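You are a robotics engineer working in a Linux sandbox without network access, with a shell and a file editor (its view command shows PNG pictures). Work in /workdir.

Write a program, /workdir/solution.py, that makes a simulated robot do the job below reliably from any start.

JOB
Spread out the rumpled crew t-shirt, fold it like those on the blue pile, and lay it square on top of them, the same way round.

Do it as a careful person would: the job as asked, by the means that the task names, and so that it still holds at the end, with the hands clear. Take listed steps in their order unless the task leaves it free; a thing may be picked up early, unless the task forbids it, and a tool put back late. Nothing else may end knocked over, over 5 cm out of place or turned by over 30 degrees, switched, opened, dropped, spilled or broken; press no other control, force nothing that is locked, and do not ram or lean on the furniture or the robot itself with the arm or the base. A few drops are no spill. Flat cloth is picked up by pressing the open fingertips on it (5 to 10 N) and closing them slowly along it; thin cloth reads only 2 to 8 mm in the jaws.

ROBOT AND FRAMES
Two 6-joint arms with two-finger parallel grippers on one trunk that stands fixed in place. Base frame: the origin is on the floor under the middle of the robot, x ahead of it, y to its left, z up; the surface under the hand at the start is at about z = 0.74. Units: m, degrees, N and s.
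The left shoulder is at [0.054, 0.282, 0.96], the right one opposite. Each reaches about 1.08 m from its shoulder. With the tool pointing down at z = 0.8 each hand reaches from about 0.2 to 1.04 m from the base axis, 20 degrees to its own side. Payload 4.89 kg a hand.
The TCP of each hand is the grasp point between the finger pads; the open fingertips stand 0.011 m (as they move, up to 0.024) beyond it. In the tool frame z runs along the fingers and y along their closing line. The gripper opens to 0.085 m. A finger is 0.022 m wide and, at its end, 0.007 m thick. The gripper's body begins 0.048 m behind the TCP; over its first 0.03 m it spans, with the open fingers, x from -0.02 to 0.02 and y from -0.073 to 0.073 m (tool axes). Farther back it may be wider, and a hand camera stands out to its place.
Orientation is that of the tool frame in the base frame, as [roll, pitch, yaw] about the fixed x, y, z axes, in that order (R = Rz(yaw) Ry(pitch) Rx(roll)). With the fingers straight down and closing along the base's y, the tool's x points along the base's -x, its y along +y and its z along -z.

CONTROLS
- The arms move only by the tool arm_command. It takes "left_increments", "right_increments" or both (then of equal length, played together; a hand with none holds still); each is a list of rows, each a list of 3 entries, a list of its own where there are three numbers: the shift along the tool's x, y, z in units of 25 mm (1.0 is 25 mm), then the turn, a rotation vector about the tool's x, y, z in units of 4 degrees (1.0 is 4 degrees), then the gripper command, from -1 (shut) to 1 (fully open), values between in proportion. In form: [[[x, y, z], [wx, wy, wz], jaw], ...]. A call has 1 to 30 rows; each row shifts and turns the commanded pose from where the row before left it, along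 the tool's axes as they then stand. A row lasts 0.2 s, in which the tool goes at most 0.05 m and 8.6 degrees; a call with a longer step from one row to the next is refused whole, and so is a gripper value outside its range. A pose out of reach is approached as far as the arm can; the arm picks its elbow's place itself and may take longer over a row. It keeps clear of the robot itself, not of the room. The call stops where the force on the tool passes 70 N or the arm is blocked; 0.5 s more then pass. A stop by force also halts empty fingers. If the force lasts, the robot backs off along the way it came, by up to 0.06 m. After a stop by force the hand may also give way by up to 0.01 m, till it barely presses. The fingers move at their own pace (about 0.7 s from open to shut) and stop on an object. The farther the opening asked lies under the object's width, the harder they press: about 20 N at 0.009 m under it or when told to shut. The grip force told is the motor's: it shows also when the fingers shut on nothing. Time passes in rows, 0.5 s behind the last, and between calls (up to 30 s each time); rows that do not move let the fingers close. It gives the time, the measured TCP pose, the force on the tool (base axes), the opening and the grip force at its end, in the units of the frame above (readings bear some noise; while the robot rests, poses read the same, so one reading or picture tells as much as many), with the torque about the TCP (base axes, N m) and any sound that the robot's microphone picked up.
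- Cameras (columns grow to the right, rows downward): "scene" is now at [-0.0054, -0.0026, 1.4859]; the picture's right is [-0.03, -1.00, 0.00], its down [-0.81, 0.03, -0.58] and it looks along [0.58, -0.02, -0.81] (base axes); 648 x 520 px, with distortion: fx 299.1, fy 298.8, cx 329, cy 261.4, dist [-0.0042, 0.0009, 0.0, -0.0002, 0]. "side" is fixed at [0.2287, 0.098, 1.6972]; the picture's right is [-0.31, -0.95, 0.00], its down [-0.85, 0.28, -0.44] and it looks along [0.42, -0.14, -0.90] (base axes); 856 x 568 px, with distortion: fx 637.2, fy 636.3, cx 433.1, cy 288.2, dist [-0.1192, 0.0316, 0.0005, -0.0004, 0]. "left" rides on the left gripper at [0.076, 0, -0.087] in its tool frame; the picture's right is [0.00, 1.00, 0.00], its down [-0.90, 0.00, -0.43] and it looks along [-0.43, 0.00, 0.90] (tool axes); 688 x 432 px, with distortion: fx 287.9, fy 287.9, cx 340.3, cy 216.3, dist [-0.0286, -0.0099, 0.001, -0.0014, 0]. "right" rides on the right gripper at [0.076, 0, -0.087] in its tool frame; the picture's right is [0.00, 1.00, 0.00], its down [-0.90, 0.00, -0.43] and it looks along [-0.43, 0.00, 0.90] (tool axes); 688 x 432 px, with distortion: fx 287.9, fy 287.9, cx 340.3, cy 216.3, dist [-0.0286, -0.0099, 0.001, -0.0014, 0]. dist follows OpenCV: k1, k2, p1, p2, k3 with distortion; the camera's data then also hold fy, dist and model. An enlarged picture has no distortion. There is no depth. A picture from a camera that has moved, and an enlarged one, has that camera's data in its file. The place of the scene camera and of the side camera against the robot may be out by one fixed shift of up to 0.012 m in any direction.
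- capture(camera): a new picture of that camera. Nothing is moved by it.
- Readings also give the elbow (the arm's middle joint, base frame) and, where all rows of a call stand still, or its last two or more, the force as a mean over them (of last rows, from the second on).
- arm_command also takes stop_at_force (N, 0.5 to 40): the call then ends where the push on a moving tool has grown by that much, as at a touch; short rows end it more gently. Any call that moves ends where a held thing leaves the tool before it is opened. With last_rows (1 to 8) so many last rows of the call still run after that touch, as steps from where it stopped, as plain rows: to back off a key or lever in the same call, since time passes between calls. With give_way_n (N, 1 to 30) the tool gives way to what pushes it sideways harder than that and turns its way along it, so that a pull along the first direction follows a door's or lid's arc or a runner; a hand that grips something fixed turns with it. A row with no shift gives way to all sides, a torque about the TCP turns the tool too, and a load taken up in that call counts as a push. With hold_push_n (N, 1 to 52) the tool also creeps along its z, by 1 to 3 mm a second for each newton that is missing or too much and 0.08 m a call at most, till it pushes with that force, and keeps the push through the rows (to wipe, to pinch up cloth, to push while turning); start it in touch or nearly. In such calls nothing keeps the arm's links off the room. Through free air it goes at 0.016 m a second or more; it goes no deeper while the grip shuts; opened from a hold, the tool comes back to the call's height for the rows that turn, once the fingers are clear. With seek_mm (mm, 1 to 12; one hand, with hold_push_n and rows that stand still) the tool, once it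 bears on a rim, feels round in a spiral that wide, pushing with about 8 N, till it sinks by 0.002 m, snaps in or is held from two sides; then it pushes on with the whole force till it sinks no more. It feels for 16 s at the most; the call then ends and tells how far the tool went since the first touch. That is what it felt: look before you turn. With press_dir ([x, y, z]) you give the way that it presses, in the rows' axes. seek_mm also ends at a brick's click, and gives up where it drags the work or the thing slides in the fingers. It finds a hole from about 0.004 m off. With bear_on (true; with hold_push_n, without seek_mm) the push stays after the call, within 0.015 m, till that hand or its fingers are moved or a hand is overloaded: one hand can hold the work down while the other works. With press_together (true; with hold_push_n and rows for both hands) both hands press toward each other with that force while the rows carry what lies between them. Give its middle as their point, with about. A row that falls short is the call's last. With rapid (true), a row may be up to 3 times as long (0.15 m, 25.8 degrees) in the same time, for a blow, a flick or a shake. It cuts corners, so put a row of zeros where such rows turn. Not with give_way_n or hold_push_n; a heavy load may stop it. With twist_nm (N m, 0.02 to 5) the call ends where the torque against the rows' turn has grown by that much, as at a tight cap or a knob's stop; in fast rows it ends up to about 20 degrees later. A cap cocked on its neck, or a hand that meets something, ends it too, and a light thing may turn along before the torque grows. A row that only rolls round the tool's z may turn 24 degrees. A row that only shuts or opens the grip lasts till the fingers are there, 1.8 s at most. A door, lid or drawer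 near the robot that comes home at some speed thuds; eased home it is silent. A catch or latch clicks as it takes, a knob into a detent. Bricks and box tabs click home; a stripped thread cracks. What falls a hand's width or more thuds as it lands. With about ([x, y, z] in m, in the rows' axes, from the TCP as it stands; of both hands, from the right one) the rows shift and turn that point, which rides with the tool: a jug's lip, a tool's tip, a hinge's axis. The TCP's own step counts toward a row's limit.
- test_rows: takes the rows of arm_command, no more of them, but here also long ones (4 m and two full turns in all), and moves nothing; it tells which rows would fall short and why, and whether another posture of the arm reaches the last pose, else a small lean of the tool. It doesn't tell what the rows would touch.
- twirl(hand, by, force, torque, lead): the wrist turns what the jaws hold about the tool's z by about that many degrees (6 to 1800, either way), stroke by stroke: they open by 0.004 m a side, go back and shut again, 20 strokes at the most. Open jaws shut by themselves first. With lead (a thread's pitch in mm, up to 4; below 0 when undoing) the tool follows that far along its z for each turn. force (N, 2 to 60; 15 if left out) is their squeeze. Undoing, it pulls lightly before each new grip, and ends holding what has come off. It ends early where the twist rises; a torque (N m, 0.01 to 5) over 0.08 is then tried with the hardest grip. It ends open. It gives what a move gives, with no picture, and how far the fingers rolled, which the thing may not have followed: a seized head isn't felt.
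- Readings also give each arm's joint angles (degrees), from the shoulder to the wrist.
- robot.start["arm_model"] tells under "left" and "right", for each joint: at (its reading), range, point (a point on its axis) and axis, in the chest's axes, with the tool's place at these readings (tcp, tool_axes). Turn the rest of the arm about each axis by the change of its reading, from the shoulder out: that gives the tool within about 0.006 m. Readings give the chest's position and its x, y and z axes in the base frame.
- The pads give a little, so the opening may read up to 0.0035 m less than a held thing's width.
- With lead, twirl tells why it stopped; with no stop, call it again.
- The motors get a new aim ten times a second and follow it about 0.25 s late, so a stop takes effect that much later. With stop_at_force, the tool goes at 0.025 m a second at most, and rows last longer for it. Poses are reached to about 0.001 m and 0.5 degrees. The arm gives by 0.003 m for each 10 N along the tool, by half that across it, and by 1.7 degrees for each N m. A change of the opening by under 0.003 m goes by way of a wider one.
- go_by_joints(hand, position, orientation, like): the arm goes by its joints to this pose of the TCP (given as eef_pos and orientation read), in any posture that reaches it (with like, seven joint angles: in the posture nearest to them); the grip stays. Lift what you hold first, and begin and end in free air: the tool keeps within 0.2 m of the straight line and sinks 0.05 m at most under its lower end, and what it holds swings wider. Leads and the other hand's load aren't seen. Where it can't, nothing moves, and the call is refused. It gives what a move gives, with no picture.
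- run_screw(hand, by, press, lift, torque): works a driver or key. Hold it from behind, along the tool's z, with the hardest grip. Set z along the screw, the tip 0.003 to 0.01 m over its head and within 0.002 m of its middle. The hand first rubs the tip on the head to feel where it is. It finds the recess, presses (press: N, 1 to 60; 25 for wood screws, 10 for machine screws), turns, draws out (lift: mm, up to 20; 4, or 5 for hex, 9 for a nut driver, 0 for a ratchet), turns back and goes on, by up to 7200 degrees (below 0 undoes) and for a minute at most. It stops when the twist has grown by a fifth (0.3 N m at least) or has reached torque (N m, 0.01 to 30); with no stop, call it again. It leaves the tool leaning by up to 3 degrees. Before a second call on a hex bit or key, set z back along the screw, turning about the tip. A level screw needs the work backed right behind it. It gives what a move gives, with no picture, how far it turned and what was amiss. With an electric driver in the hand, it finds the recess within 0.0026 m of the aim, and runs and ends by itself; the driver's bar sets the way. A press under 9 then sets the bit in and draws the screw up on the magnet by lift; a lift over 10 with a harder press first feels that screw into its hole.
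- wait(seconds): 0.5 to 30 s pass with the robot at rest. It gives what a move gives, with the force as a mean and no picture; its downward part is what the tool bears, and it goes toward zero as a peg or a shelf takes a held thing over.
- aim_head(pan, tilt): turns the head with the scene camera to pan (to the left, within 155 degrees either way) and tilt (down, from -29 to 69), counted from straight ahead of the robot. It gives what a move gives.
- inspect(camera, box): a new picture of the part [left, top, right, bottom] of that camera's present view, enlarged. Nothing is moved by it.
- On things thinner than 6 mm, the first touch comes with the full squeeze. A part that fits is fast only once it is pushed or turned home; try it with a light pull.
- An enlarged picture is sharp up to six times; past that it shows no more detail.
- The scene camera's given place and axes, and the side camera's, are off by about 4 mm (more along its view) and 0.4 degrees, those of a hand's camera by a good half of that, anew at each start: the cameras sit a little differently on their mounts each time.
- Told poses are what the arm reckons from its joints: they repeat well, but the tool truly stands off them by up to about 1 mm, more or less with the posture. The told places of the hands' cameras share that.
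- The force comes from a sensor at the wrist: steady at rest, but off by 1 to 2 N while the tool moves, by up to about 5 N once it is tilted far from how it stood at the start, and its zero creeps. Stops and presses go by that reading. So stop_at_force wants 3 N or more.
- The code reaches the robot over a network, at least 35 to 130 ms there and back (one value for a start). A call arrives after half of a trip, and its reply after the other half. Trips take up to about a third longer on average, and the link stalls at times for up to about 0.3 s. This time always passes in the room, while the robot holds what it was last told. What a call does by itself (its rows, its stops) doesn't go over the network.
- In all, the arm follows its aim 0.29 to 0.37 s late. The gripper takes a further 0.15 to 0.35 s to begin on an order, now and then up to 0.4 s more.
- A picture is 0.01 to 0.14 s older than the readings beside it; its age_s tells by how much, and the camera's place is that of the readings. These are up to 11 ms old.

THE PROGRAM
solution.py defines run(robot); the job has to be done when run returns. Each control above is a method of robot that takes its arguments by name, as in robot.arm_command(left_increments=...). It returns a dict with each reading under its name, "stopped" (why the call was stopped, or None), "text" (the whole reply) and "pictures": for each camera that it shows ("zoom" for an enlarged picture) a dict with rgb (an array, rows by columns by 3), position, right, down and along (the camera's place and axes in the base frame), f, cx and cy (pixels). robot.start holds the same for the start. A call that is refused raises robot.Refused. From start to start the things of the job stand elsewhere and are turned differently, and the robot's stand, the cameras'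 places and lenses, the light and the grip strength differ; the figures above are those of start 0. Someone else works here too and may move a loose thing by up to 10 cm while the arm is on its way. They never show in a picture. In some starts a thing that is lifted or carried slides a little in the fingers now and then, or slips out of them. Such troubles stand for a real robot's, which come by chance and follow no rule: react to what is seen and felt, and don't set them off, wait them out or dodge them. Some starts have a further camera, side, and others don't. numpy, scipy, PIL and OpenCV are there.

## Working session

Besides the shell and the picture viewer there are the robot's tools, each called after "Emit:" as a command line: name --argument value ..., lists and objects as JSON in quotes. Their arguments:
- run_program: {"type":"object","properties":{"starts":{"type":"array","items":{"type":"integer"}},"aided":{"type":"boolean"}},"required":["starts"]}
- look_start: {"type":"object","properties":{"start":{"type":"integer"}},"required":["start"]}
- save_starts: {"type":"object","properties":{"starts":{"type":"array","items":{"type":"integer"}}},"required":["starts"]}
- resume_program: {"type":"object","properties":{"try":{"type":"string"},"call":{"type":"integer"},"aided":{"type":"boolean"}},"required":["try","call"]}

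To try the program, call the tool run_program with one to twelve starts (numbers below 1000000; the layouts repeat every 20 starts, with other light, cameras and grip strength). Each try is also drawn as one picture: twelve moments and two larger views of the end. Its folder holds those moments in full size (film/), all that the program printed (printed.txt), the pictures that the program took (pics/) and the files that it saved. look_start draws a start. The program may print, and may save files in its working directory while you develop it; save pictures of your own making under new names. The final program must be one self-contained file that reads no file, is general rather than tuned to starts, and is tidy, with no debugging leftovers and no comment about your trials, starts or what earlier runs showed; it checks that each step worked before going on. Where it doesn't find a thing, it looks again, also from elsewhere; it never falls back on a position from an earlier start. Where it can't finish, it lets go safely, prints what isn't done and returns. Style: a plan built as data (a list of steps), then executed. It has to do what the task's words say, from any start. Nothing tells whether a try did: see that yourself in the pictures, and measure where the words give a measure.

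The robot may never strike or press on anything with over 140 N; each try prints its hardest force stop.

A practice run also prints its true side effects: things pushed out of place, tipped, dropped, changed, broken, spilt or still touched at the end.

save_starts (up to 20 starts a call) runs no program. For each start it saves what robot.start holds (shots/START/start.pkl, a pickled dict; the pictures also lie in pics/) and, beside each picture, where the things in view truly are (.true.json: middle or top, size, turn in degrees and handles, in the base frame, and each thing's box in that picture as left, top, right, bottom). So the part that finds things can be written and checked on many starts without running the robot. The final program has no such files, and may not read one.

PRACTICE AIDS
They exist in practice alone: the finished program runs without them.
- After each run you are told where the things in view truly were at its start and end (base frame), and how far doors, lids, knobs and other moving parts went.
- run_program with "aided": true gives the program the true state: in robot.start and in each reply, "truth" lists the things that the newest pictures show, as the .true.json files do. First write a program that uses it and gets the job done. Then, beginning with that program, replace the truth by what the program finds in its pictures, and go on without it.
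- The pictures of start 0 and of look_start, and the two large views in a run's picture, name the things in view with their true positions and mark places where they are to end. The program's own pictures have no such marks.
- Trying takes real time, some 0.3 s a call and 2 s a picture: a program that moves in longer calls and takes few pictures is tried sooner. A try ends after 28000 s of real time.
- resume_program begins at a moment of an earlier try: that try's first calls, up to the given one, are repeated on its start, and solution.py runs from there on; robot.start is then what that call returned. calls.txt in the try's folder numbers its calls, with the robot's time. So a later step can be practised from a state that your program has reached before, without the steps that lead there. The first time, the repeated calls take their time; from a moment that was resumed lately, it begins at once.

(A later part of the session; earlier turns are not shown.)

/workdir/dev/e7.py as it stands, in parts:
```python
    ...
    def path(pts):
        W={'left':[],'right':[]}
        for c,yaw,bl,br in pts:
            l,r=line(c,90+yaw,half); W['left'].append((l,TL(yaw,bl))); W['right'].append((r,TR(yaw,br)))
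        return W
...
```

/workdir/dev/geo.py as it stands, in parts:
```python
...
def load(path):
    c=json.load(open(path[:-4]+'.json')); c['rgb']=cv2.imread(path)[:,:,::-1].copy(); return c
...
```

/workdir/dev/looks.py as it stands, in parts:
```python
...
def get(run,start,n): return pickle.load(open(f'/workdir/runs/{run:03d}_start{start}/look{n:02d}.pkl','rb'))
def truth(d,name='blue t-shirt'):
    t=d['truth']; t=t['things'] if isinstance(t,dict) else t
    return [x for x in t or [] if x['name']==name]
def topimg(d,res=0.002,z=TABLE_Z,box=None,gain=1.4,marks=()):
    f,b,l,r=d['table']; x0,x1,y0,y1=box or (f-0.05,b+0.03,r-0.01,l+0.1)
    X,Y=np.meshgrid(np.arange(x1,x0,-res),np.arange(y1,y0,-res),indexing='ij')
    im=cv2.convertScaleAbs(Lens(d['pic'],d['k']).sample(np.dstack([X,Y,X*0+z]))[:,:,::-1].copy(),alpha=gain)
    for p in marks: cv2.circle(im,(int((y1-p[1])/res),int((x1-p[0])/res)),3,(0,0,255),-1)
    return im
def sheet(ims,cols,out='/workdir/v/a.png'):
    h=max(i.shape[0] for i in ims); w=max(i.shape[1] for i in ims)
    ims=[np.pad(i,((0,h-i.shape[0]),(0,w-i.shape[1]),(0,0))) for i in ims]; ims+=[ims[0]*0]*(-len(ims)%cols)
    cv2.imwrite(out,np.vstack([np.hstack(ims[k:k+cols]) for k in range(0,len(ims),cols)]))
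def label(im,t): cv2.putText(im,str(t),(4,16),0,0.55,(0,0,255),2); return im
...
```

```bash
cd /workdir/dev; cat src/a_head.py
```

```text
"""Spread a rumpled t-shirt, fold it like those on the pile and lay it on top of them.

The shirt is shaken out by its hem and laid flat, both sides are folded onto its back, the hem is
folded up to the shoulders, and the packet is turned over onto the pile. Each step measures the
outline of the cloth in a top view made from the head camera, and checks its own result there.
Lengths are in metres and angles in degrees; a heading counts from the base's x axis to the left.
"""
from collections import namedtuple

import cv2
import numpy as np
from scipy.optimize import least_squares
from scipy.spatial.transform import Rotation

HANDS = ("left", "right")
TABLE_Z = 0.74
TABLE_THICKNESS = 0.03
FULL_OPENING = 0.085
FINGER_LENGTH = 0.023        # from the TCP to the tips of nearly shut fingers
FINGER_HALF_WIDTH = 0.011
CELL = 0.002                 # of the top view


class Trouble(Exception):
    """A step cannot go on as planned."""


# ---------------------------------------------------------------- geometry

def unit(heading):
    return np.array([np.cos(np.radians(heading)), np.sin(np.radians(heading))])


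def heading_of(vector):
    return float(np.degrees(np.arctan2(vector[1], vector[0])))


def at(xy, z):
    return np.array([xy[0], xy[1], z], float)


class Line(namedtuple("Line", "point normal")):
    """A straight edge in the table plane, with its normal pointing out of the shape."""

    @property
    def heading(self):
        return heading_of(self.normal)

    def offset(self, points):
        return (np.asarray(points) - self.point) @ self.normal

    def moved(self, outward):
        return Line(self.point + outward * self.normal, self.normal)

    def foot(self, point):
        return point - self.offset(point) * self.normal

    def meet(self, other):
        normals = np.array([self.normal, other.normal])
        return np.linalg.solve(normals, [self.point @ self.normal, other.point @ other.normal])


def extreme(points, heading):
    return points[np.argmax(points @ unit(heading))]


def rim(points, heading, part=(0.0, 1.0)):
    """The outermost points toward a heading, over a part of the shape's breadth (from its right)."""
    along = points @ unit(heading + 90)
    low, high = along.min() + np.ptp(along) * np.array(part)
    points, along = points[(along >= low) & (along <= high)], along[(along >= low) & (along <= high)]
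    bins = np.floor(along / (2 * CELL)).astype(int)
    order = np.lexsort((-(points @ unit(heading)), bins))
    return points[order[np.unique(bins[order], return_index=True)[1]]]


def edge(points, heading, part=(0.1, 0.9)):
    """The line that best fits that rim; bumps and notches count little."""
    outer = rim(points, heading, part)
    along, out = outer @ unit(heading + 90), outer @ unit(heading)
    middle = along.mean()
    fit = least_squares(lambda q: q[0] + q[1] * (along - middle) - out, [np.median(out), 0.0],
                        loss="soft_l1", f_scale=CELL).x
    point = fit[0] * unit(heading) + middle * unit(heading + 90)
    return Line(point, unit(heading - np.degrees(np.arctan(fit[1]))))


# ---------------------------------------------------------------- seeing

class Lens:
    """The camera of a picture, set right by a shift and a small turn (six numbers)."""

    def __init__(self, picture, correction=(0.0,) * 6):
        self.picture = picture
        self.place = np.array(picture["position"]) + correction[:3]
        axes = np.array([picture[name] for name in ("right", "down", "along")]).T
        self.axes = Rotation.from_rotvec(correction[3:]).as_matrix() @ axes

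    def pixel(self, points):
        seen = (np.asarray(points) - self.place) @ self.axes
        flat = seen[..., :2] / np.maximum(seen[..., 2:], 1e-3)
        picture = self.picture
        return flat * [picture["f"], picture.get("fy", picture["f"])] + [picture["cx"], picture["cy"]]

    def sample(self, points):
        u, v = np.moveaxis(self.pixel(points).astype(np.float32), -1, 0)
        return cv2.remap(np.ascontiguousarray(self.picture["rgb"]), u, v, cv2.INTER_LINEAR)


def find_pads(picture, position, rotation):
    """Where the grey pads of a shut hand are, and the pixel at which they show; None if they do not."""
    grain = 0.0005
    across, along = np.meshgrid(np.arange(-0.05, 0.05, grain), np.arange(-0.06, 0.06, grain))
    face = position + np.stack([np.full_like(across, FINGER_HALF_WIDTH), across, along], -1) @ rotation.T
    lens = Lens(picture)
    brightness = np.log(lens.sample(face).mean(2, dtype=np.float32) + 8)
    y, z = np.meshgrid(np.arange(-24, 25) * grain, np.arange(-42, 27) * grain)
    pattern = ((abs(y) < 0.0057) & (abs(y) > 0.0008) & (z > -0.0125)).astype(np.float32)
    _, score, _, (column, row) = cv2.minMaxLoc(cv2.matchTemplate(brightness, pattern, cv2.TM_CCOEFF_NORMED))
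    if score < 0.65:
        return None
    return position + FINGER_HALF_WIDTH * rotation[:, 0], lens.pixel(face[row + 42, column + 24])


def fit_correction(sightings):
    """The correction of the head camera that puts the pads where they were seen."""
    spread = np.array([0.008] * 3 + [np.radians(0.4)] * 3)

    def misfit(correction):
        errors = [(Lens(picture, correction).pixel(point) - pixel) / picture["f"] / 0.001
                  for picture, point, pixel in sightings]
        return np.r_[np.ravel(errors), correction / spread]

    return least_squares(misfit, np.zeros(6), x_scale=spread, loss="soft_l1").x


def tint(rgb):
    """Blue against green and green against red, as logarithms: the same in light and shade."""
    red, green, blue = np.moveaxis(np.log(np.asarray(rgb, np.float32) + 6), -1, 0)
    return blue - green, green - red


def disc(radius):
    size = 2 * int(round(radius / CELL)) + 1
    return cv2.getStructuringElement(cv2.MORPH_ELLIPSE, (size, size))


def morph(mask, operation, radius):
    return cv2.morphologyEx(mask.astype(np.uint8), operation, disc(radius)) > 0


def area(mask):
    return mask.sum() * CELL ** 2


def patches(mask, least_area):
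    """The connected parts of a mask with their holes filled, largest first."""
    contours = cv2.findContours(mask.astype(np.uint8), cv2.RETR_EXTERNAL, cv2.CHAIN_APPROX_NONE)[0]
    large = sorted((c for c in contours if cv2.contourArea(c) * CELL ** 2 >= least_area), key=cv2.contourArea)
    return [cv2.drawContours(np.zeros(mask.shape, np.uint8), [c], 0, 1, -1) > 0 for c in reversed(large)]


class TopView:
    """A picture laid onto the table plane, split into blue cloth and bare green table."""

    GRID = np.stack(np.meshgrid(np.arange(0.15, 1.35, CELL), np.arange(-0.8, 0.7, CELL), indexing="ij"), -1)

    def __init__(self, lens, green=None):
        """The table's own green is taken from this picture unless it is given."""
        self.eye = lens.place
        rgb = lens.sample(np.dstack([self.GRID, np.full(self.GRID.shape[:2], TABLE_Z)]))
        smooth = cv2.GaussianBlur(rgb.astype(np.float32), (0, 0), 0.8)
        blueness, greenness = tint(smooth)
        brightness = smooth.mean(2)
        if green is None:
            greenish = (greenness > 0.15) & (blueness < 0.2) & (brightness > 30)
            if area(greenish) < 0.03:
                raise Trouble("the table is not in view")
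            green = [np.median(channel[greenish]) for channel in (blueness, greenness, brightness)]
        self.green = green
        blueness, greenness = blueness - green[0], greenness - green[1]
        bare = (abs(blueness) < 0.12) & (abs(greenness) < 0.11) & (brightness > 0.45 * green[2])
        self.bare = morph(bare, cv2.MORPH_OPEN, 0.002)
        self.glare = morph(smooth.max(2) > 225, cv2.MORPH_DILATE, 0.004)
        blue = (blueness > 0.19) & (blueness - greenness > 0.27)
        self.cloth = morph(morph(blue, cv2.MORPH_CLOSE, 0.002), cv2.MORPH_OPEN, 0.002)

    def uncovered(self, mask):
        """The area of the mask in which the table shows; glare on the arms has its colour too."""
        return area(morph(mask & self.bare & ~self.glare, cv2.MORPH_OPEN, 0.004))

    def outline(self, mask):
        return self.GRID[mask & ~morph(mask, cv2.MORPH_ERODE, CELL)]

    def raised(self, points, height):
        """Where points of this view truly are if they lie that high above the table."""
        return self.eye[:2] + (points - self.eye[:2]) * (1 - height / (self.eye[2] - TABLE_Z))


Table = namedtuple("Table", "front back left right")


def find_table(view):
    """The edges of the green table; walls stand along its back and its right side."""
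    parts = patches(morph(view.bare | view.cloth, cv2.MORPH_CLOSE, 0.01), 0.3)
    if not parts:
        raise Trouble("the table is not in view")
    points = view.outline(parts[0])
    bare = view.GRID[view.bare & parts[0]]
    return Table(front=edge(view.raised(points, -TABLE_THICKNESS), 180, (0.15, 0.7)).point[0],
                 back=edge(points, 0).point[0], left=edge(points, 90).point[1],
                 right=np.percentile(rim(bare, -90)[:, 1], 10))


class Pile(namedtuple("Pile", "centre heading length width height mask")):
    """The folded shirts; the heading points to their collar, and the mask is their outline in the top view."""

    @property
    def left(self):
        return self.centre[1] + (self.width * abs(unit(self.heading)[0])
                                 + self.length * abs(unit(self.heading)[1])) / 2


def find_pile(view, height, near=None):
    """The pile is the blue patch that fills its bounding rectangle best; None if there is no such."""
    for radius in (CELL, 0.01, 0.02, 0.035):
        for part in sorted(patches(morph(view.cloth, cv2.MORPH_OPEN, radius), 0.06), key=squareness)[::-1]:
            astray = near is not None and np.linalg.norm(view.GRID[part].mean(0) - near) > 0.16
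            if squareness(part) > 0.88 and area(part) < 0.135 and not astray:
                mask = morph(part, cv2.MORPH_DILATE, radius / 2 - CELL / 2) & (view.cloth | part)
                return measure_pile(view, mask, height)
    return None


def follow_pile(view, pile):
    """The pile as it lies now; it stays where it was unless bare table shows in its place."""
    if view.uncovered(pile.mask) < 0.001:
        return pile
    found = find_pile(view, pile.height, pile.centre)
    if found and abs(found.length - pile.length) < 0.015 and abs(found.width - pile.width) < 0.015:
        return found
    span = int(0.12 / CELL)
    around = morph(pile.mask, cv2.MORPH_DILATE, 0.01) & ~pile.mask
    pattern = around.astype(np.float32) - 3 * pile.mask.astype(np.float32)
    fit = cv2.matchTemplate(np.pad(view.bare.astype(np.float32), span), pattern, cv2.TM_CCORR)
    cells = np.array(np.unravel_index(fit.argmax(), fit.shape)) - span
    return pile._replace(centre=pile.centre + cells * CELL, mask=np.roll(pile.mask, cells, (0, 1)))


def squareness(mask):
    (_, _), (a, b), _ = cv2.minAreaRect(np.argwhere(mask).astype(np.float32))
    return mask.sum() / (a * b)


def measure_pile(view, mask, height):
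    """Seen from the head, the left outline is the pile's foot, the others belong to its top shirt."""
    points = view.outline(mask)
    left = edge(points, 90, (0.3, 0.85))
    left = edge(points, left.heading, (0.2, 0.85)).moved(CELL)
    upper = view.raised(points, 0.75 * height)
    right = edge(upper, left.heading + 180, (0.15, 0.8)).moved(CELL)
    heading = heading_of(left.normal - right.normal) - 90
    near = edge(upper, heading + 180, (0.15, 0.85)).moved(CELL)
    collar = extreme(view.raised(points, 0.5 * height), heading)
    foot = (near.meet(left) + near.meet(right)) / 2
    length = (collar - foot) @ unit(heading) + 3 * CELL
    centre = foot + unit(heading) * length / 2
    return Pile(centre, heading, length, -left.offset(centre) - right.offset(centre), height, mask)
```

```bash
cd /workdir/dev; cat src/b_arms.py src/c_scene.py; cat looks.py
```

```text
# ---------------------------------------------------------------- moving

class Pose(namedtuple("Pose", "x y z closing lean tilt opening")):
    """A hand, by the middle of its fingertips.

    The fingers close along the heading `closing`. They lean toward closing - 90, which keeps both
    tips level (the hand camera is then underneath; with a negative lean it is on top), and they
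    tilt toward closing.
    """
    DOWN = np.diag([-1.0, 1.0, -1.0])

    @classmethod
    def over(cls, xy, height, closing, lean=0.0, tilt=0.0, opening=0.0):
        return cls(xy[0], xy[1], TABLE_Z + height, closing, lean, tilt, opening)

    @property
    def xy(self):
        return np.array(self[:2])

    @property
    def rotation(self):
        angles = [self.closing - 90, self.tilt, -self.lean]
        return Rotation.from_euler("ZXY", angles, degrees=True).as_matrix() @ self.DOWN

    @property
    def tcp(self):
        return np.array(self[:3]) - FINGER_LENGTH * self.rotation[:, 2]

    def shifted(self, xy=(0.0, 0.0), up=0.0, **others):
        return self._replace(x=self.x + xy[0], y=self.y + xy[1], z=self.z + up, **others)

    def toward(self, other, share):
        return Pose(*(np.array(self) + share * (np.array(other) - np.array(self))))


def angle_between(a, b):
    return np.degrees(Rotation.from_matrix(a.rotation.T @ b.rotation).magnitude())


def divide(start, ways, stride, turn):
    """Cut the ways of both hands into equally many pieces, none longer than stride and turn."""
    pieces = {hand: [] for hand in ways}
    now = dict(start)
    for index in range(max(map(len, ways.values()))):
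        goal = {hand: way[min(index, len(way) - 1)] for hand, way in ways.items()}
        count = 1
        for hand in ways:
            samples = [now[hand].toward(goal[hand], share) for share in np.linspace(0, 1, 5)]
            for a, b in zip(samples, samples[1:]):
                count = max(count, 4 * np.linalg.norm(b.tcp - a.tcp) / stride, 4 * angle_between(a, b) / turn)
        count = int(np.ceil(count))
        for hand in ways:
            pieces[hand] += [now[hand].toward(goal[hand], (k + 1) / count) for k in range(count)]
        now.update(goal)
    return pieces


def rows(start, poses):
    """The increments that take a hand through the poses."""
    result = []
    for a, b in zip([start] + poses, poses):
        shift = a.rotation.T @ (b.tcp - a.tcp) / 0.025
        twist = Rotation.from_matrix(a.rotation.T @ b.rotation).as_rotvec(degrees=True) / 4
        result.append([shift.tolist(), twist.tolist(), float(np.clip(2 * b.opening / FULL_OPENING - 1, -1, 1))])
    return result


class Slip(Trouble):
    """A hand has lost the cloth, or has not caught it."""


class Arms:
    """Both arms; a way is a list of poses for each hand that moves."""

    def __init__(self, robot):
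        self.robot = robot
        self.readings = robot.start
        self.aim = {}
        for hand in HANDS:
            squeezing = self.readings[hand + "_finger_force"] > 3
            self.aim[hand] = Pose(0, 0, 0, 90, 0, 0, 0.0 if squeezing else self.readings[hand + "_grip_width"])

    def pose(self, hand):
        rotation = Rotation.from_euler("xyz", self.readings[hand + "_orientation"], degrees=True).as_matrix()
        yaw, tilt, pitch = Rotation.from_matrix(rotation @ Pose.DOWN).as_euler("ZXY", degrees=True)
        tips = np.array(self.readings[hand + "_eef_pos"]) + FINGER_LENGTH * rotation[:, 2]
        aim = self.aim[hand]
        closing = aim.closing + (yaw + 90 - aim.closing + 180) % 360 - 180
        return Pose(*tips, closing, -pitch, tilt, aim.opening)

    def poses(self):
        return {hand: self.pose(hand) for hand in HANDS}

    def holds(self, hand):
        return self.aim[hand].opening == 0 and self.readings[hand + "_grip_width"] > 0.001

    def can(self, stages):
        """Whether the arms can go through all these ways, one after the other."""
        start = self.poses()
        now, whole = dict(start), {hand: [] for hand in HANDS}
        for ways in stages:
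            pieces = divide(now, {hand: ways.get(hand, [now[hand]]) for hand in HANDS}, 1.0, 120)
            for hand in HANDS:
                whole[hand] += pieces[hand]
                now[hand] = pieces[hand][-1]
        kept = np.unique(np.linspace(0, len(whole["left"]) - 1, 30).round().astype(int))
        try:
            reply = self.robot.test_rows(**{hand + "_increments": rows(start[hand], [whole[hand][k] for k in kept])
                                            for hand in HANDS})
        except self.robot.Refused:
            return False
        return "every row is in reach" in reply["text"]

    def play(self, pieces, **options):
        """One call of at most 30 rows; gives the reason why it ended early, if it did."""
        increments = {hand + "_increments": rows(self.pose(hand), poses) for hand, poses in pieces.items()}
        self.readings = self.robot.arm_command(**increments, **options)
        short = [value for name, value in self.readings.items() if "out of reach" in name]
        stopped = self.readings["stopped"] or (short and f"out of reach at {short[0]}")
        for hand, poses in pieces.items():
            self.aim[hand] = poses[-1]
            if stopped:
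                here = np.array(self.readings[hand + "_eef_pos"])
                self.aim[hand] = min(poses, key=lambda pose: np.linalg.norm(pose.tcp - here))
        return stopped

    def move(self, ways, stride=0.045, holding=()):
        pieces = divide(self.poses(), ways, stride, 7.8)
        for first in range(0, len(next(iter(pieces.values()))), 30):
            stopped = self.play({hand: poses[first:first + 30] for hand, poses in pieces.items()})
            for hand in holding:
                if not self.holds(hand):
                    raise Slip(f"the cloth slipped out of the {hand} hand")
            if stopped:
                raise Trouble(f"the arms stopped: {stopped}")

    def pinch(self, hands):
        """Press the open fingertips on what lies under them, and shut them along it."""
        steep = all(abs(self.pose(hand).lean) <= 36 for hand in hands)
        for group in [hands] if steep else [[hand] for hand in hands]:
            options = {"hold_push_n": 6}
            if not steep:
                options["press_dir"] = (-self.pose(group[0]).rotation[2]).tolist()
            self.play({hand: [self.pose(hand)] * 5 for hand in group}, **options)
            self.play({hand: [self.pose(hand)._replace(opening=0.0)] * 2 for hand in group}, **options)
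        for hand in hands:
            if not self.holds(hand):
                raise Slip(f"the {hand} hand did not catch the cloth")

    def feel_down(self, hand, depth):
        """Lower the hand until it touches; gives the height of its tips above the table."""
        start = self.pose(hand)
        if not self.play(divide({hand: start}, {hand: [start.shifted(up=-depth)]}, 0.02, 8), stop_at_force=4):
            raise Trouble("nothing was felt under the hand")
        return self.pose(hand).z - TABLE_Z


# ---------------------------------------------------------------- keeping track of the table

PARKED = {"left": Pose(0.62, 0.42, 1.08, 90, 0, 0, 0.0), "right": Pose(0.60, -0.36, 1.08, 90, 0, 0, 0.0)}
UNDER_SHELF = 0.98           # the highest that the fingertips go over the back of the table
HEAD_AIMS = ((-5, 52), (-15, 45), (10, 45), (-5, 62), (-5, 38))


def gateway(hand, pose):
    """The pose through which a hand comes from its parking place to this one, and goes back."""
    return PARKED[hand].toward(pose, 0.25)._replace(z=UNDER_SHELF, opening=pose.opening)


class Scene:
    """What the head camera has last shown of the table, the pile and the shirt."""

    def __init__(self, robot, arms):
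        self.robot, self.arms = robot, arms
        self.correction = np.zeros(6)
        self.head = self.box = self.view = self.table = self.pile = self.mask = self.shirt = None

    def zoom(self, box):
        height, width = self.head.picture["rgb"].shape[:2]
        box = np.clip(np.round(box), 0, [width, height] * 2).astype(int).tolist()
        return self.robot.inspect(camera="scene", box=box)["pictures"]["zoom"]

    def glance(self):
        return TopView(Lens(self.zoom(self.box), self.correction), self.view.green)

    def survey(self):
        """Find the table and the pile, calibrate the head camera, and feel how high the pile is."""
        self.arms.move({hand: [PARKED[hand]] for hand in HANDS})
        for pan, tilt in HEAD_AIMS:
            self.robot.aim_head(pan=pan, tilt=tilt)
            self.head = Lens(self.robot.capture(camera="scene")["pictures"]["scene"])
            try:
                table = find_table(TopView(self.head))
                corners = self.head.pixel([[x, y, TABLE_Z] for x in (table.front - 0.03, table.back + 0.03)
                                           for y in (table.right - 0.02, table.left + 0.13)])
                self.box = np.r_[corners.min(0), corners.max(0)]
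                picture = self.zoom(self.box)
                self.pile = find_pile(TopView(Lens(picture)), 0.04)
            except Trouble:
                continue
            if self.pile:
                break
        else:
            raise Trouble("the table with the pile was not found")
        self.calibrate()
        above = Pose.over(self.pile.centre + [0.0, 0.06], 0.11, 90)
        self.arms.move({"left": [gateway("left", PARKED["left"]), PARKED["left"]], "right": [above]})
        height = self.arms.feel_down("right", 0.11)
        self.view = TopView(Lens(picture, self.correction))
        self.table = find_table(self.view)
        self.pile = find_pile(self.view, height) or self.pile

    def calibrate(self):
        """Show the finger pads to the head camera at the near and the far side of the table."""
        sightings = []
        for x in (0.47, 0.80):
            poses = {}
            for hand, y in zip(HANDS, (0.25, -0.25)):
                sight = np.array([x, y, TABLE_Z + 0.14]) - self.head.place
                steepness = heading_of([np.hypot(*sight[:2]), -sight[2]])
                poses[hand] = [Pose.over((x, y), 0.12, heading_of(sight) + 90, -max(0, steepness - 35))]
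            self.arms.move(poses)
            for pose in self.arms.poses().values():
                middle = self.head.pixel(pose[:3])
                picture = self.zoom(np.r_[middle - [40, 32], middle + [40, 32]])
                found = find_pads(picture, pose.tcp, pose.rotation)
                if found:
                    sightings.append((picture, *found))
        self.correction = fit_correction(sightings)

    def park(self):
        ways = {}
        for hand, pose in self.arms.poses().items():
            if np.linalg.norm(pose.tcp - PARKED[hand].tcp) > 0.01:
                clear = pose.toward(PARKED[hand], 0.04)._replace(z=max(pose.z, TABLE_Z + 0.12), opening=pose.opening)
                ways[hand] = [clear, gateway(hand, clear), PARKED[hand]]
        if ways:
            self.arms.move(ways)

    def look(self):
        """Take the hands out of the view, and find the pile and the shirt anew."""
        self.park()
        for _ in range(3):
            self.view = self.glance()
            self.pile = follow_pile(self.view, self.pile)
            loose = self.view.cloth & ~morph(self.pile.mask, cv2.MORPH_DILATE, 0.004)
            found = patches(morph(loose, cv2.MORPH_OPEN, 0.004), 0.02)
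            self.mask = found[0] if found else np.zeros_like(loose)
            self.shirt = self.view.outline(self.mask)
            if found:
                break

    def is_unchanged(self):
        """Whether the table is still covered wherever the shirt lay, the fingers' work aside."""
        untouched = self.mask.copy()
        for pose in self.arms.poses().values():
            untouched &= np.linalg.norm(TopView.GRID - pose.xy, axis=-1) > 0.09
        return self.glance().uncovered(untouched) < 0.0012
import sys,pickle,glob; sys.path.insert(0,'/workdir/dev')
from prog import *
np.set_printoptions(precision=3,suppress=True,linewidth=220)
def get(run,start,n): return pickle.load(open(f'/workdir/runs/{run:03d}_start{start}/look{n:02d}.pkl','rb'))
def truth(d,name='blue t-shirt'):
    t=d['truth']; t=t['things'] if isinstance(t,dict) else t
    return [x for x in t or [] if x['name']==name]
def topimg(d,res=0.002,z=TABLE_Z,box=None,gain=1.4,marks=()):
    f,b,l,r=d['table']; x0,x1,y0,y1=box or (f-0.05,b+0.03,r-0.01,l+0.1)
    X,Y=np.meshgrid(np.arange(x1,x0,-res),np.arange(y1,y0,-res),indexing='ij')
    im=cv2.convertScaleAbs(Lens(d['pic'],d['k']).sample(np.dstack([X,Y,X*0+z]))[:,:,::-1].copy(),alpha=gain)
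    for p in marks: cv2.circle(im,(int((y1-p[1])/res),int((x1-p[0])/res)),3,(0,0,255),-1)
    return im
def sheet(ims,cols,out='/workdir/v/a.png'):
    h=max(i.shape[0] for i in ims); w=max(i.shape[1] for i in ims)
    ims=[np.pad(i,((0,h-i.shape[0]),(0,w-i.shape[1]),(0,0))) for i in ims]; ims+=[ims[0]*0]*(-len(ims)%cols)
    cv2.imwrite(out,np.vstack([np.hstack(ims[k:k+cols]) for k in range(0,len(ims),cols)]))
def label(im,t): cv2.putText(im,str(t),(4,16),0,0.55,(0,0,255),2); return im
def scene_of(d):
    sc=Scene(None,None); sc.correction=d['k']; sc.table=Table(*d['table']); sc.pile=Pile(*d['pile']); sc.park=lambda:None
    sc.glance=lambda:TopView(Lens(d['pic'],d['k'])); sc.look(); return sc
if __name__=='__main__':
    run=int(sys.argv[1]); cols=int(sys.argv[2]); res=float(sys.argv[3]); ims=[]
    for a in sys.argv[4:]:
        s,ns=a.split(':')
        for n in ns.split(','): ims.append(label(topimg(get(run,int(s),int(n)),res),f'{s}:{n}'))
    sheet(ims,cols)
```

```bash
cd /workdir/dev; for s in 0 1 4 5 6 9 11 14 16 17 3; do echo -n "$s: "; ls /workdir/runs/017_start$s/ | grep look | tail -1; done; ls /workdir/runs/017_start4; tail -25 /workdir/runs/017_start10/log.txt; grep -n "==\|glance\|variant" /workdir/runs/017_start4/log.txt
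```

```text
0: look19.pkl
1: look19.pkl
4: look22.pkl
5: look19.pkl
6: look19.pkl
9: look19.pkl
11: look19.pkl
14: look19.pkl
16: look19.pkl
17: look19.pkl
3: look19.pkl
calls.txt
film
film.png
log.txt
look01.pkl
look02.pkl
look03.pkl
look04.pkl
look05.pkl
look06.pkl
look07.pkl
look08.pkl
look09.pkl
look10.pkl
look11.pkl
look12.pkl
look13.pkl
look14.pkl
look15.pkl
look16.pkl
look17.pkl
look18.pkl
look19.pkl
look20.pkl
look21.pkl
look22.pkl
pics
printed.txt
solution.py
21 glance 3
== lay_flat from call 21
23 [33.7|208] n=30 L [0.271 0.284 1.142] F=[ 0.4 -0.2 -0.3] w=4.4 R [ 0.271 -0.126  1.142] F=[ 0.1  0.2 -0.9] w=6.1 
24 [35.8|241] n=7 L [0.359 0.286 0.874] F=[ 0.   0.  -0.4] w=4.4 R [ 0.36  -0.124  0.874] F=[ 0.3  0.3 -1. ] w=6.1 
25 [40.4|336] n=16 L [0.933 0.287 0.778] F=[ 0.2 -0.1 -1.4] w=4.0 R [ 0.933 -0.127  0.779] F=[-0.2 -1.1 -1. ] w=5.7 
26 [41.7|356] n=1 L [0.933 0.287 0.778] F=[ 0.2 -0.3 -1.4] w=30.0 R [ 0.933 -0.127  0.779] F=[ 0.5 -1.1 -1.1] w=30.4 
27 [43.1|367] n=3 L [0.938 0.286 0.84 ] F=[ 1.1 -0.3 -1.4] w=30.0 R [ 0.937 -0.124  0.84 ] F=[ 0.5 -1.  -1.5] w=30.4 
28 [46.6|371] n=14 L [0.619 0.418 1.103] F=[ 0.2 -0.2  0.2] w=0.0 R [ 0.599 -0.359  1.103] F=[ 0.1  0.1 -0.2] w=0.0 
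29 glance 4
== grip_first_crease from call 29
31 [51.1|377] n=17 L [0.811 0.422 0.922] F=[ 0.2 -0.2 -0.6] w=40.3 R [0.366 0.225 0.84 ] F=[ 0.1  0.1 -0.2] w=39.7 
32 glance 5
33 [52.4|383] n=2 L [0.811 0.422 0.922] F=[ 0.2 -0.4 -0.7] w=40.3 R [0.365 0.225 0.775] F=[0.2 0.  0.3] w=39.7 
34 [54.1|409] n=5 L [0.811 0.422 0.922] F=[ 0.2 -0.2 -0.6] w=40.3 R [0.365 0.225 0.765] F=[-0.5 -1.1  5.7] w=39.9 
35 [60.0|473] n=2 L [0.811 0.422 0.922] F=[ 0.2  0.1 -0.8] w=40.3 R [0.365 0.225 0.766] F=[1.7 0.2 6. ] w=4.0 
36 glance 6
37 [62.5|500] n=8 L [0.811 0.422 0.922] F=[ 0.4 -0.1 -0.1] w=40.3 R [0.425 0.074 0.84 ] F=[ 0.1  0.1 -0.1] w=4.0 
38 [64.4|519] n=6 L [0.919 0.194 0.832] F=[ 0.8 -0.1 -0.8] w=40.3 R [0.425 0.074 0.84 ] F=[ 0.2  0.5 -0.3] w=4.0 
39 [65.6|529] n=2 L [0.936 0.194 0.771] F=[ 0.2 -0.4 -0.3] w=40.3 R [0.425 0.074 0.84 ] F=[ 0.4  0.5 -0.2] w=4.0 
40 [67.3|588] n=5 L [0.94  0.193 0.768] F=[-1.1 -0.1  5.4] w=40.3 R [0.424 0.074 0.84 ] F=[ 0.3  0.4 -0.2] w=4.0 
41 [70.2|652] n=2 L [0.94  0.193 0.769] F=[-0.2 -1.6  6.5] w=3.6 R [0.424 0.074 0.84 ] F=[ 0.5 -0.1 -0.6] w=4.0 
== turn_over from call 41
43 [76.4|754] n=27 L [0.292 0.387 1.241] F=[ 0.6 -1.4 -0.5] w=3.6 R [ 0.29  -0.211  1.242] F=[ 0.8  0.8 -0.4] w=4.0 
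44 [82.4|870] n=26 L [0.809 0.388 0.777] F=[-0.7 -0.4  1.6] w=3.6 R [ 0.81  -0.211  0.777] F=[-0.2  0.3 -0.3] w=4.0 
45 [83.0|914] n=1 L [0.862 0.395 0.849] F=[-7423.3  -982.5 15494.8] w=0.0 R [ 0.81  -0.211  0.777] F=[ 7.8 19.8 -3.5] w=0.0 stopped in row 1: the simulation cannot go on; the commanded pose is now the measured one
1:variant (0.065, 0, 0, 0)
8:14 glance 1
9:== grip_hem from call 14
11:17 glance 2
15:21 glance 3
16:== lay_flat from call 21
23:29 glance 4
24:== grip_first_crease from call 29
26:32 glance 5
30:36 glance 6
36:== turn_over from call 41
42:48 glance 7
43:== fold_second_side from call 48
45:51 glance 8
49:55 glance 9
52:58 glance 10
53:== fold_second_side from call 58
55:61 glance 11
59:65 glance 12
64:70 glance 13
65:== fold_hem_up from call 70
67:73 glance 14
71:77 glance 15
76:82 glance 16
77:== grip_spine from call 82
79:85 glance 17
83:89 glance 18
84:== lift_packet from call 89
86:== lay_on_pile from call 91
87:92 glance 19
93:99 glance 20
94:100 glance 21
95:101 glance 22
```

```bash
cd /workdir/dev; cat > /tmp/fin.py <<'E'
import sys; sys.path.insert(0,'/workdir/dev')
from looks import *
run=int(sys.argv[1]); ims=[]
for s in map(int,sys.argv[2].split(',')):
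    f=sorted(glob.glob(f'/workdir/runs/{run:03d}_start{s}/look*.pkl'))[-1]; d=pickle.load(open(f,'rb'))
    c=d['pile'][0]
    im=topimg(d,0.0012,0.80,(c[0]-0.24,c[0]+0.25,c[1]-0.21,c[1]+0.21),1.6)
    ims.append(label(im,s))
    t=truth(d)
    if t: print(s,{k:v for k,v in t[0].items() if k in('centre','corners','neck','top_z','size')})
sheet(ims,4)
E
python /tmp/fin.py 17 0,1,4,5,6,9,11,14,16,17,3; python - <<'E'
import sys; sys.path.insert(0,'/workdir/dev')
from looks import *
d=get(17,5,19); t=d['truth']; t=t['things'] if isinstance(t,dict) else t
for x in t: print(x)
E
```

```text
0 {'centre': [0.505, -0.422, 0.79], 'corners': [[0.345, -0.557, 0.812], [0.666, -0.569, 0.789], [0.677, -0.27, 0.794], [0.361, -0.268, 0.793]], 'top_z': 0.824, 'neck': [0.701, -0.426, 0.781]}
1 {'centre': [0.506, -0.412, 0.79], 'corners': [[0.35, -0.278, 0.797], [0.361, -0.566, 0.794], [0.681, -0.53, 0.792], [0.667, -0.248, 0.771]], 'top_z': 0.829, 'neck': [0.71, -0.386, 0.781]}
4 {'centre': [0.499, -0.417, 0.795], 'corners': [[0.349, -0.276, 0.803], [0.352, -0.559, 0.797], [0.67, -0.547, 0.794], [0.674, -0.274, 0.789]], 'top_z': 0.831, 'neck': [0.7, -0.417, 0.781]}
5 {'centre': [0.502, -0.421, 0.791], 'corners': [[0.35, -0.283, 0.797], [0.339, -0.548, 0.815], [0.655, -0.57, 0.793], [0.658, -0.261, 0.795]], 'top_z': 0.819, 'neck': [0.689, -0.412, 0.781]}
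6 {'centre': [0.505, -0.42, 0.791], 'corners': [[0.356, -0.283, 0.809], [0.344, -0.563, 0.803], [0.677, -0.544, 0.785], [0.663, -0.253, 0.771]], 'top_z': 0.822, 'neck': [0.7, -0.388, 0.781]}
9 {'centre': [0.504, -0.416, 0.792], 'corners': [[0.345, -0.282, 0.804], [0.347, -0.551, 0.811], [0.679, -0.551, 0.783], [0.686, -0.285, 0.791]], 'top_z': 0.823, 'neck': [0.708, -0.398, 0.782]}
11 {'centre': [0.5, -0.418, 0.794], 'corners': [[0.36, -0.278, 0.81], [0.34, -0.547, 0.8], [0.67, -0.534, 0.789], [0.679, -0.291, 0.791]], 'top_z': 0.825, 'neck': [0.692, -0.389, 0.781]}
14 {'centre': [0.506, -0.417, 0.791], 'corners': [[0.359, -0.268, 0.792], [0.349, -0.552, 0.802], [0.664, -0.566, 0.786], [0.656, -0.252, 0.794]], 'top_z': 0.821, 'neck': [0.691, -0.407, 0.781]}
16 {'centre': [0.5, -0.415, 0.794], 'corners': [[0.351, -0.284, 0.812], [0.341, -0.543, 0.797], [0.672, -0.548, 0.79], [0.667, -0.275, 0.791]], 'top_z': 0.822, 'neck': [0.697, -0.393, 0.781]}
17 {'centre': [0.498, -0.42, 0.789], 'corners': [[0.351, -0.283, 0.8], [0.329, -0.556, 0.802], [0.664, -0.561, 0.78], [0.66, -0.264, 0.785]], 'top_z': 0.823, 'neck': [0.688, -0.404, 0.781]}
3 {'centre': [0.708, -0.405, 0.795], 'corners': [[0.551, -0.287, 0.797], [0.555, -0.582, 0.801], [0.907, -0.511, 0.787], [0.884, -0.271, 0.793]], 'top_z': 0.826, 'neck': [0.935, -0.406, 0.772]}
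{'name': 'blue t-shirt', 'centre': [0.502, -0.421, 0.791], 'corners': [[0.35, -0.283, 0.797], [0.339, -0.548, 0.815], [0.655, -0.57, 0.793], [0.658, -0.261, 0.795]], 'top_z': 0.819, 'own_corners': [[0.66, -0.281, 0.781], [0.63, -0.529, 0.781], [0.589, -0.434, 0.798], [0.566, -0.417, 0.799]], 'lies_open': 0.31, 'neck': [0.689, -0.412, 0.781]}
{'name': 'folded blue t-shirt', 'centre': [0.532, -0.419, 0.769], 'size': [0.286, 0.372, 0.02], 'yaw': -89.0, 'tilt': 0, 'foot_top_z': [0.76, 0.779]}
{'name': 'folded blue t-shirt', 'centre': [0.549, -0.414, 0.749], 'size': [0.286, 0.372, 0.02], 'yaw': -91.0, 'tilt': 0, 'foot_top_z': [0.736, 0.762]}
{'name': 'white wiping cloth', 'centre': [0.554, 0.528, 0.758], 'corners': [[0.504, 0.614, 0.75], [0.502, 0.454, 0.741], [0.615, 0.446, 0.748], [0.59, 0.659, 0.741]], 'top_z': 0.791, 'own_corners': [[0.594, 0.443, 0.741], [0.516, 0.475, 0.741], [0.507, 0.528, 0.741], [0.59, 0.659, 0.741]], 'lies_open': 0.3}
```

View /workdir/v/a.png

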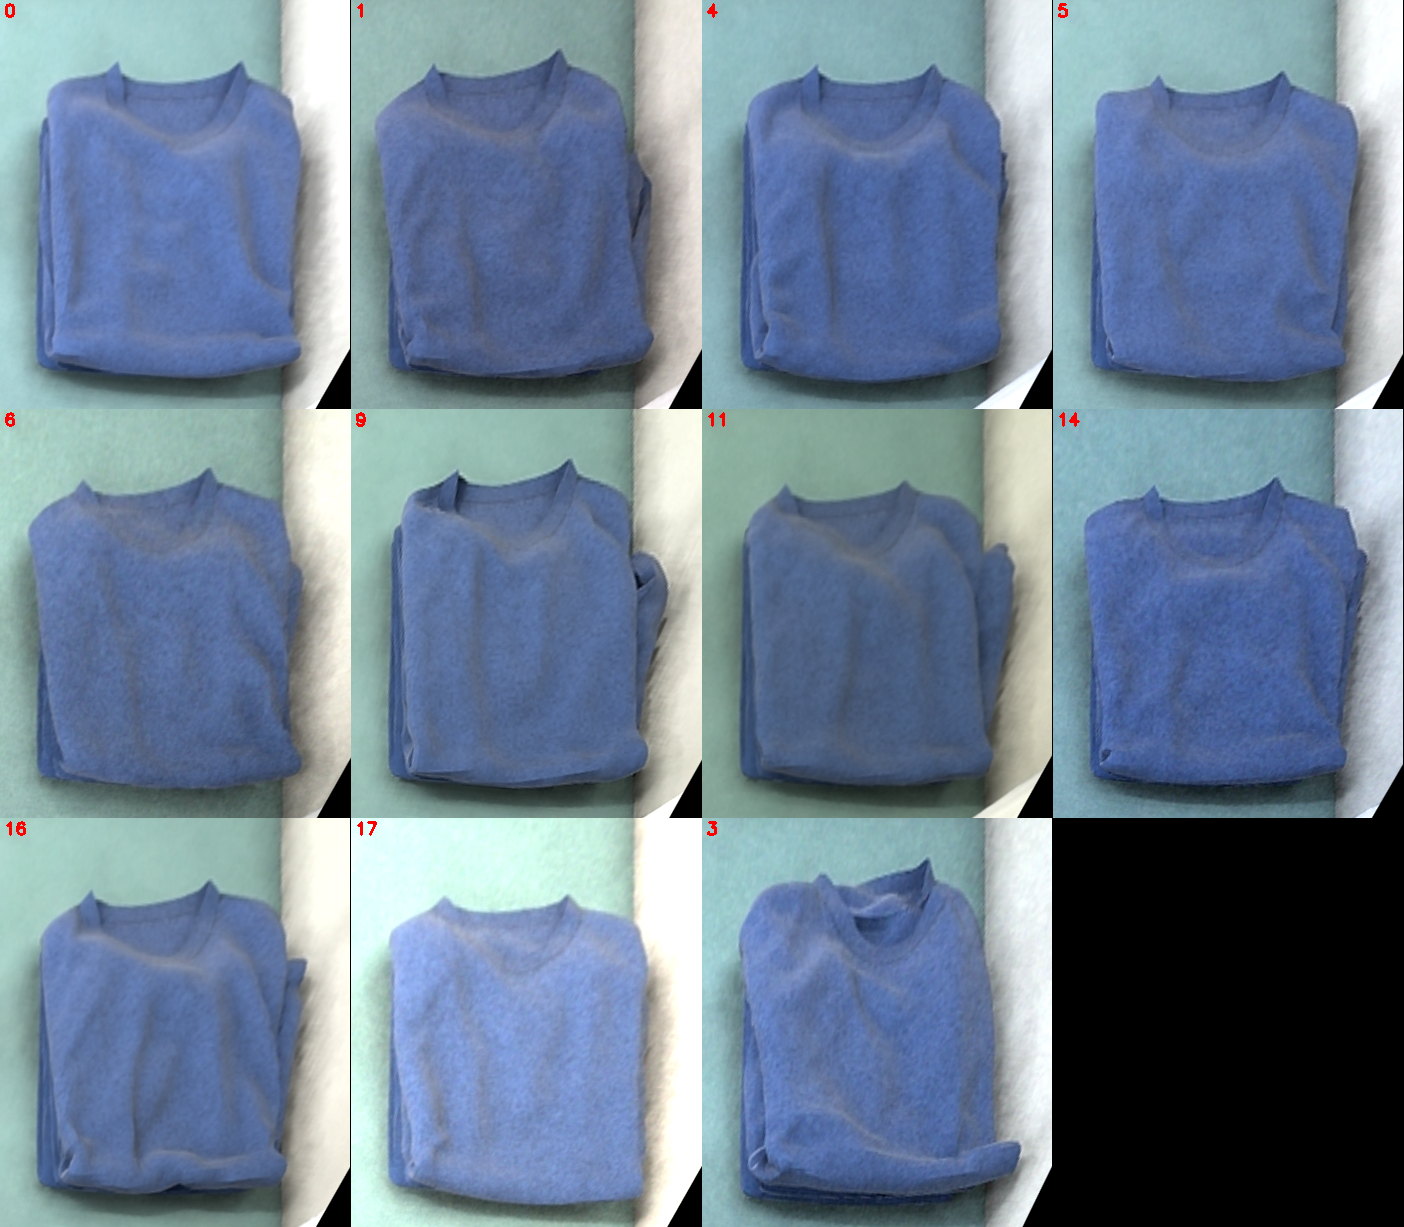

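```bash
cd /workdir/runs; ls 017_start5/film 017_start5/pics; python -c "
from PIL import Image
print(Image.open('017_start5/film.png').size)"; cat 017_start5/printed.txt; tail -22 017_start5/log.txt | head -16
```

```text
017_start5/film:
00_0s.png
01_10s.png
02_29s.png
03_42s.png
04_54s.png
05_72s.png
06_84s.png
07_104s.png
08_116s.png
09_133s.png
10_160s.png
11_170s.png

017_start5/pics:
000_left.json
000_left.png
000_right.json
000_right.png
000_scene.json
000_scene.png
000_side.json
000_side.png
003_scene.json
003_scene.png
004_zoom.json
004_zoom.png
006_zoom.json
006_zoom.png
007_zoom.json
007_zoom.png
009_zoom.json
009_zoom.png
010_zoom.json
010_zoom.png
016_zoom.json
016_zoom.png
019_zoom.json
019_zoom.png
025_zoom.json
025_zoom.png
036_zoom.json
036_zoom.png
039_zoom.json
039_zoom.png
045_zoom.json
045_zoom.png
062_zoom.json
062_zoom.png
065_zoom.json
065_zoom.png
070_zoom.json
070_zoom.png
077_zoom.json
077_zoom.png
080_zoom.json
080_zoom.png
085_zoom.json
085_zoom.png
092_zoom.json
092_zoom.png
095_zoom.json
095_zoom.png
100_zoom.json
100_zoom.png
104_zoom.json
104_zoom.png
112_zoom.json
112_zoom.png
113_zoom.json
113_zoom.png
114_zoom.json
114_zoom.png
117_zoom.json
117_zoom.png
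118_side.json
118_side.png
(1280, 1000)
EXC Trouble('the arms stopped: stopped in row 4 (right hand): the arm was blocked; the commanded pose is now the measured one')
== lay_on_pile from call 81
82 glance 16
84 [158.1|1790] n=30 L [ 0.447 -0.286  0.874] F=[-0.1  0.   1.8] w=5.1 R [ 0.452 -0.522  0.875] F=[ 1.1  0.2 -0.4] w=6.9 
85 [159.8|1825] n=5 L [ 0.365 -0.286  0.829] F=[0.3 0.3 2. ] w=5.1 R [ 0.37  -0.523  0.829] F=[ 1.  -0.1  0.4] w=6.9 
86 [161.2|1854] n=1 L [ 0.365 -0.286  0.829] F=[-0.6  0.6  1.6] w=35.1 R [ 0.37  -0.523  0.83 ] F=[0.6 0.2 0.4] w=34.8 
87 [162.6|1871] n=4 L [ 0.345 -0.285  0.929] F=[-1.   0.2  0.7] w=35.1 R [ 0.358 -0.522  0.929] F=[ 0.1  0.2 -0.2] w=34.8 
88 [167.1|1875] n=19 L [0.623 0.419 1.102] F=[-0.6 -0.3 -0.3] w=0.0 R [ 0.601 -0.361  1.103] F=[ 0.2 -0.3 -0.4] w=0.0 
89 glance 17
90 glance 18
91 glance 19
92 [169.7|1882] n=4 L [0.623 0.419 1.102] F=[ 0.2  0.4 -0.1] w=0.0 R [ 0.6   -0.43   1.032] F=[ 0.1 -0.5 -0.1] w=0.0 stopped in row 4 (right hand): the arm was blocked; the commanded pose is now the measured one
Traceback (most recent call last):
  File "solution.py", line 955, in run
    final_look()
    ~~~~~~~~~~^^
  File "solution.py", line 947, in final_look
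```

View /workdir/runs/017_start5/film.png

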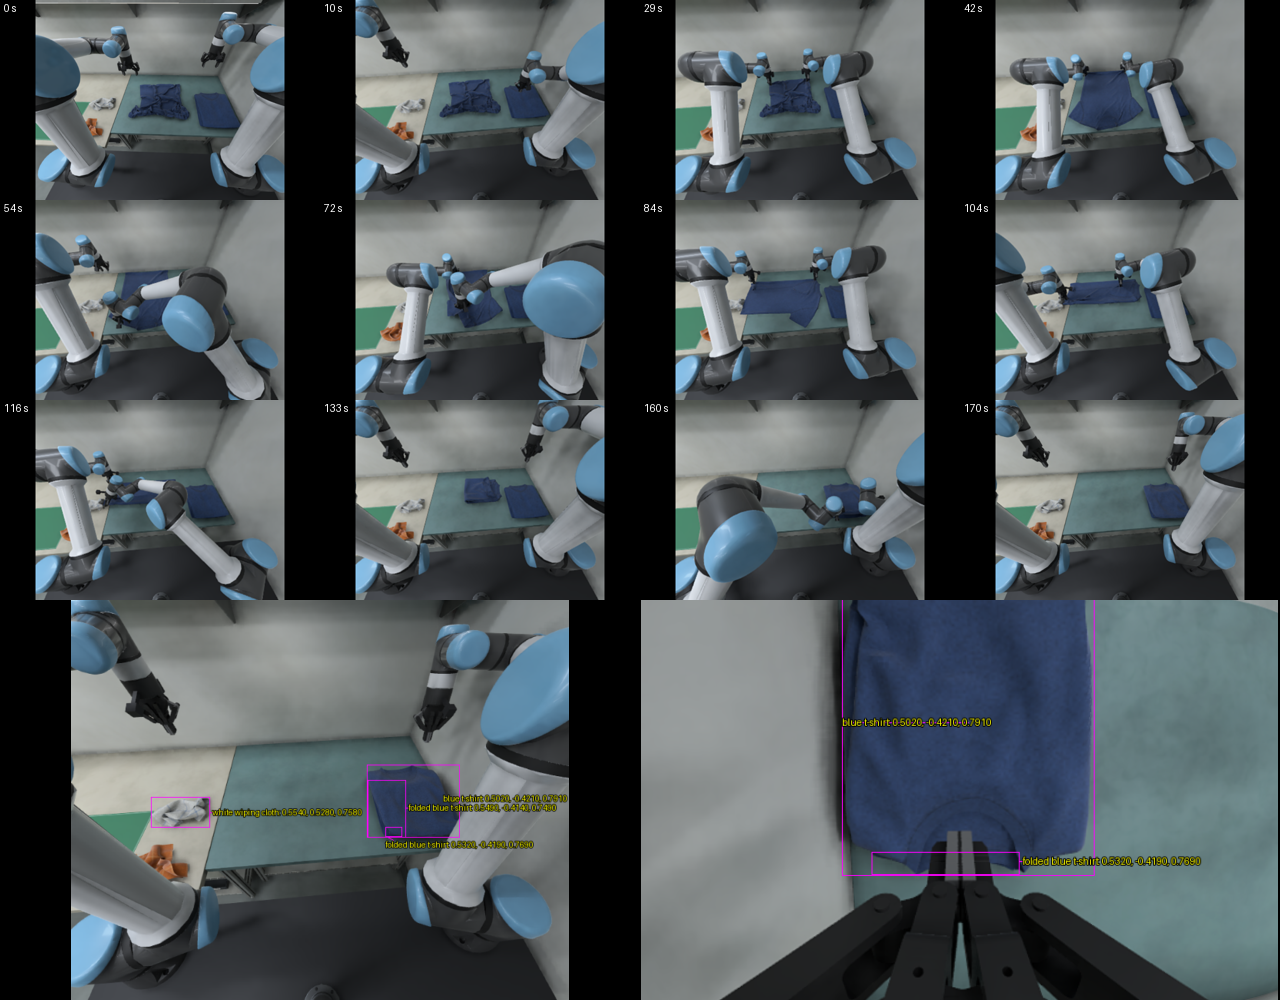

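```bash
cd /workdir/dev; ls /workdir/runs | grep 016 | tr '\n' ' '; python looks.py 17 4 0.003 3:4,7,10,13 5:4,7,10,13 0:4,7,10,13 14:4,7,10,13; cp ../v/a.png ../v/b.png; python /tmp/fin.py 16 $(ls /workdir/runs | grep 016 | sed 's/016_start//' | sort -n | tr '\n' ',' | sed 's/,$//')
```

```text
016_start0 016_start1 016_start10 016_start12 016_start13 016_start16 016_start19 016_start2 016_start3 016_start4 016_start7 016_start8 0 {'centre': [0.515, -0.423, 0.791], 'corners': [[0.355, -0.285, 0.806], [0.351, -0.571, 0.794], [0.702, -0.551, 0.783], [0.701, -0.272, 0.778]], 'top_z': 0.82, 'neck': [0.728, -0.422, 0.763]}
1 {'centre': [0.509, -0.423, 0.791], 'corners': [[0.35, -0.281, 0.797], [0.348, -0.567, 0.801], [0.702, -0.542, 0.787], [0.69, -0.267, 0.786]], 'top_z': 0.822, 'neck': [0.722, -0.408, 0.777]}
2 {'centre': [0.559, -0.473, 0.791], 'corners': [[0.388, -0.606, 0.801], [0.724, -0.621, 0.788], [0.748, -0.325, 0.779], [0.4, -0.327, 0.808]], 'top_z': 0.818, 'neck': [0.761, -0.466, 0.781]}
3 {'centre': [0.72, -0.415, 0.794], 'corners': [[0.568, -0.278, 0.788], [0.554, -0.588, 0.787], [0.877, -0.517, 0.788], [0.87, -0.249, 0.772]], 'top_z': 0.835, 'neck': [0.838, -0.377, 0.781]}
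4 {'centre': [0.508, -0.429, 0.79], 'corners': [[0.35, -0.289, 0.805], [0.34, -0.563, 0.798], [0.686, -0.566, 0.78], [0.679, -0.267, 0.785]], 'top_z': 0.816, 'neck': [0.714, -0.42, 0.781]}
7 {'centre': [0.609, -0.424, 0.79], 'corners': [[0.445, -0.278, 0.788], [0.445, -0.571, 0.794], [0.785, -0.571, 0.783], [0.784, -0.252, 0.785]], 'top_z': 0.817, 'neck': [0.824, -0.417, 0.775]}
8 {'centre': [0.613, -0.423, 0.79], 'corners': [[0.447, -0.287, 0.807], [0.438, -0.564, 0.794], [0.793, -0.569, 0.775], [0.795, -0.262, 0.776]], 'top_z': 0.818, 'neck': [0.828, -0.418, 0.767]}
10 {'centre': [0.515, -0.42, 0.789], 'corners': [[0.357, -0.273, 0.807], [0.339, -0.558, 0.809], [0.696, -0.564, 0.771], [0.701, -0.264, 0.778]], 'top_z': 0.816, 'neck': [0.725, -0.422, 0.768]}
12 {'centre': [0.559, -0.477, 0.792], 'corners': [[0.404, -0.324, 0.801], [0.393, -0.616, 0.807], [0.744, -0.609, 0.787], [0.739, -0.328, 0.797]], 'top_z': 0.82, 'neck': [0.772, -0.468, 0.779]}
13 {'centre': [0.513, -0.469, 0.791], 'corners': [[0.352, -0.332, 0.805], [0.348, -0.62, 0.796], [0.695, -0.622, 0.766], [0.696, -0.311, 0.777]], 'top_z': 0.82, 'neck': [0.725, -0.467, 0.768]}
16 {'centre': [0.508, -0.422, 0.791], 'corners': [[0.352, -0.291, 0.816], [0.342, -0.564, 0.809], [0.691, -0.561, 0.789], [0.682, -0.262, 0.777]], 'top_z': 0.818, 'neck': [0.718, -0.415, 0.781]}
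19 {'centre': [0.508, -0.426, 0.791], 'corners': [[0.361, -0.267, 0.802], [0.345, -0.568, 0.806], [0.682, -0.577, 0.769], [0.688, -0.267, 0.78]], 'top_z': 0.819, 'neck': [0.718, -0.434, 0.781]}
```

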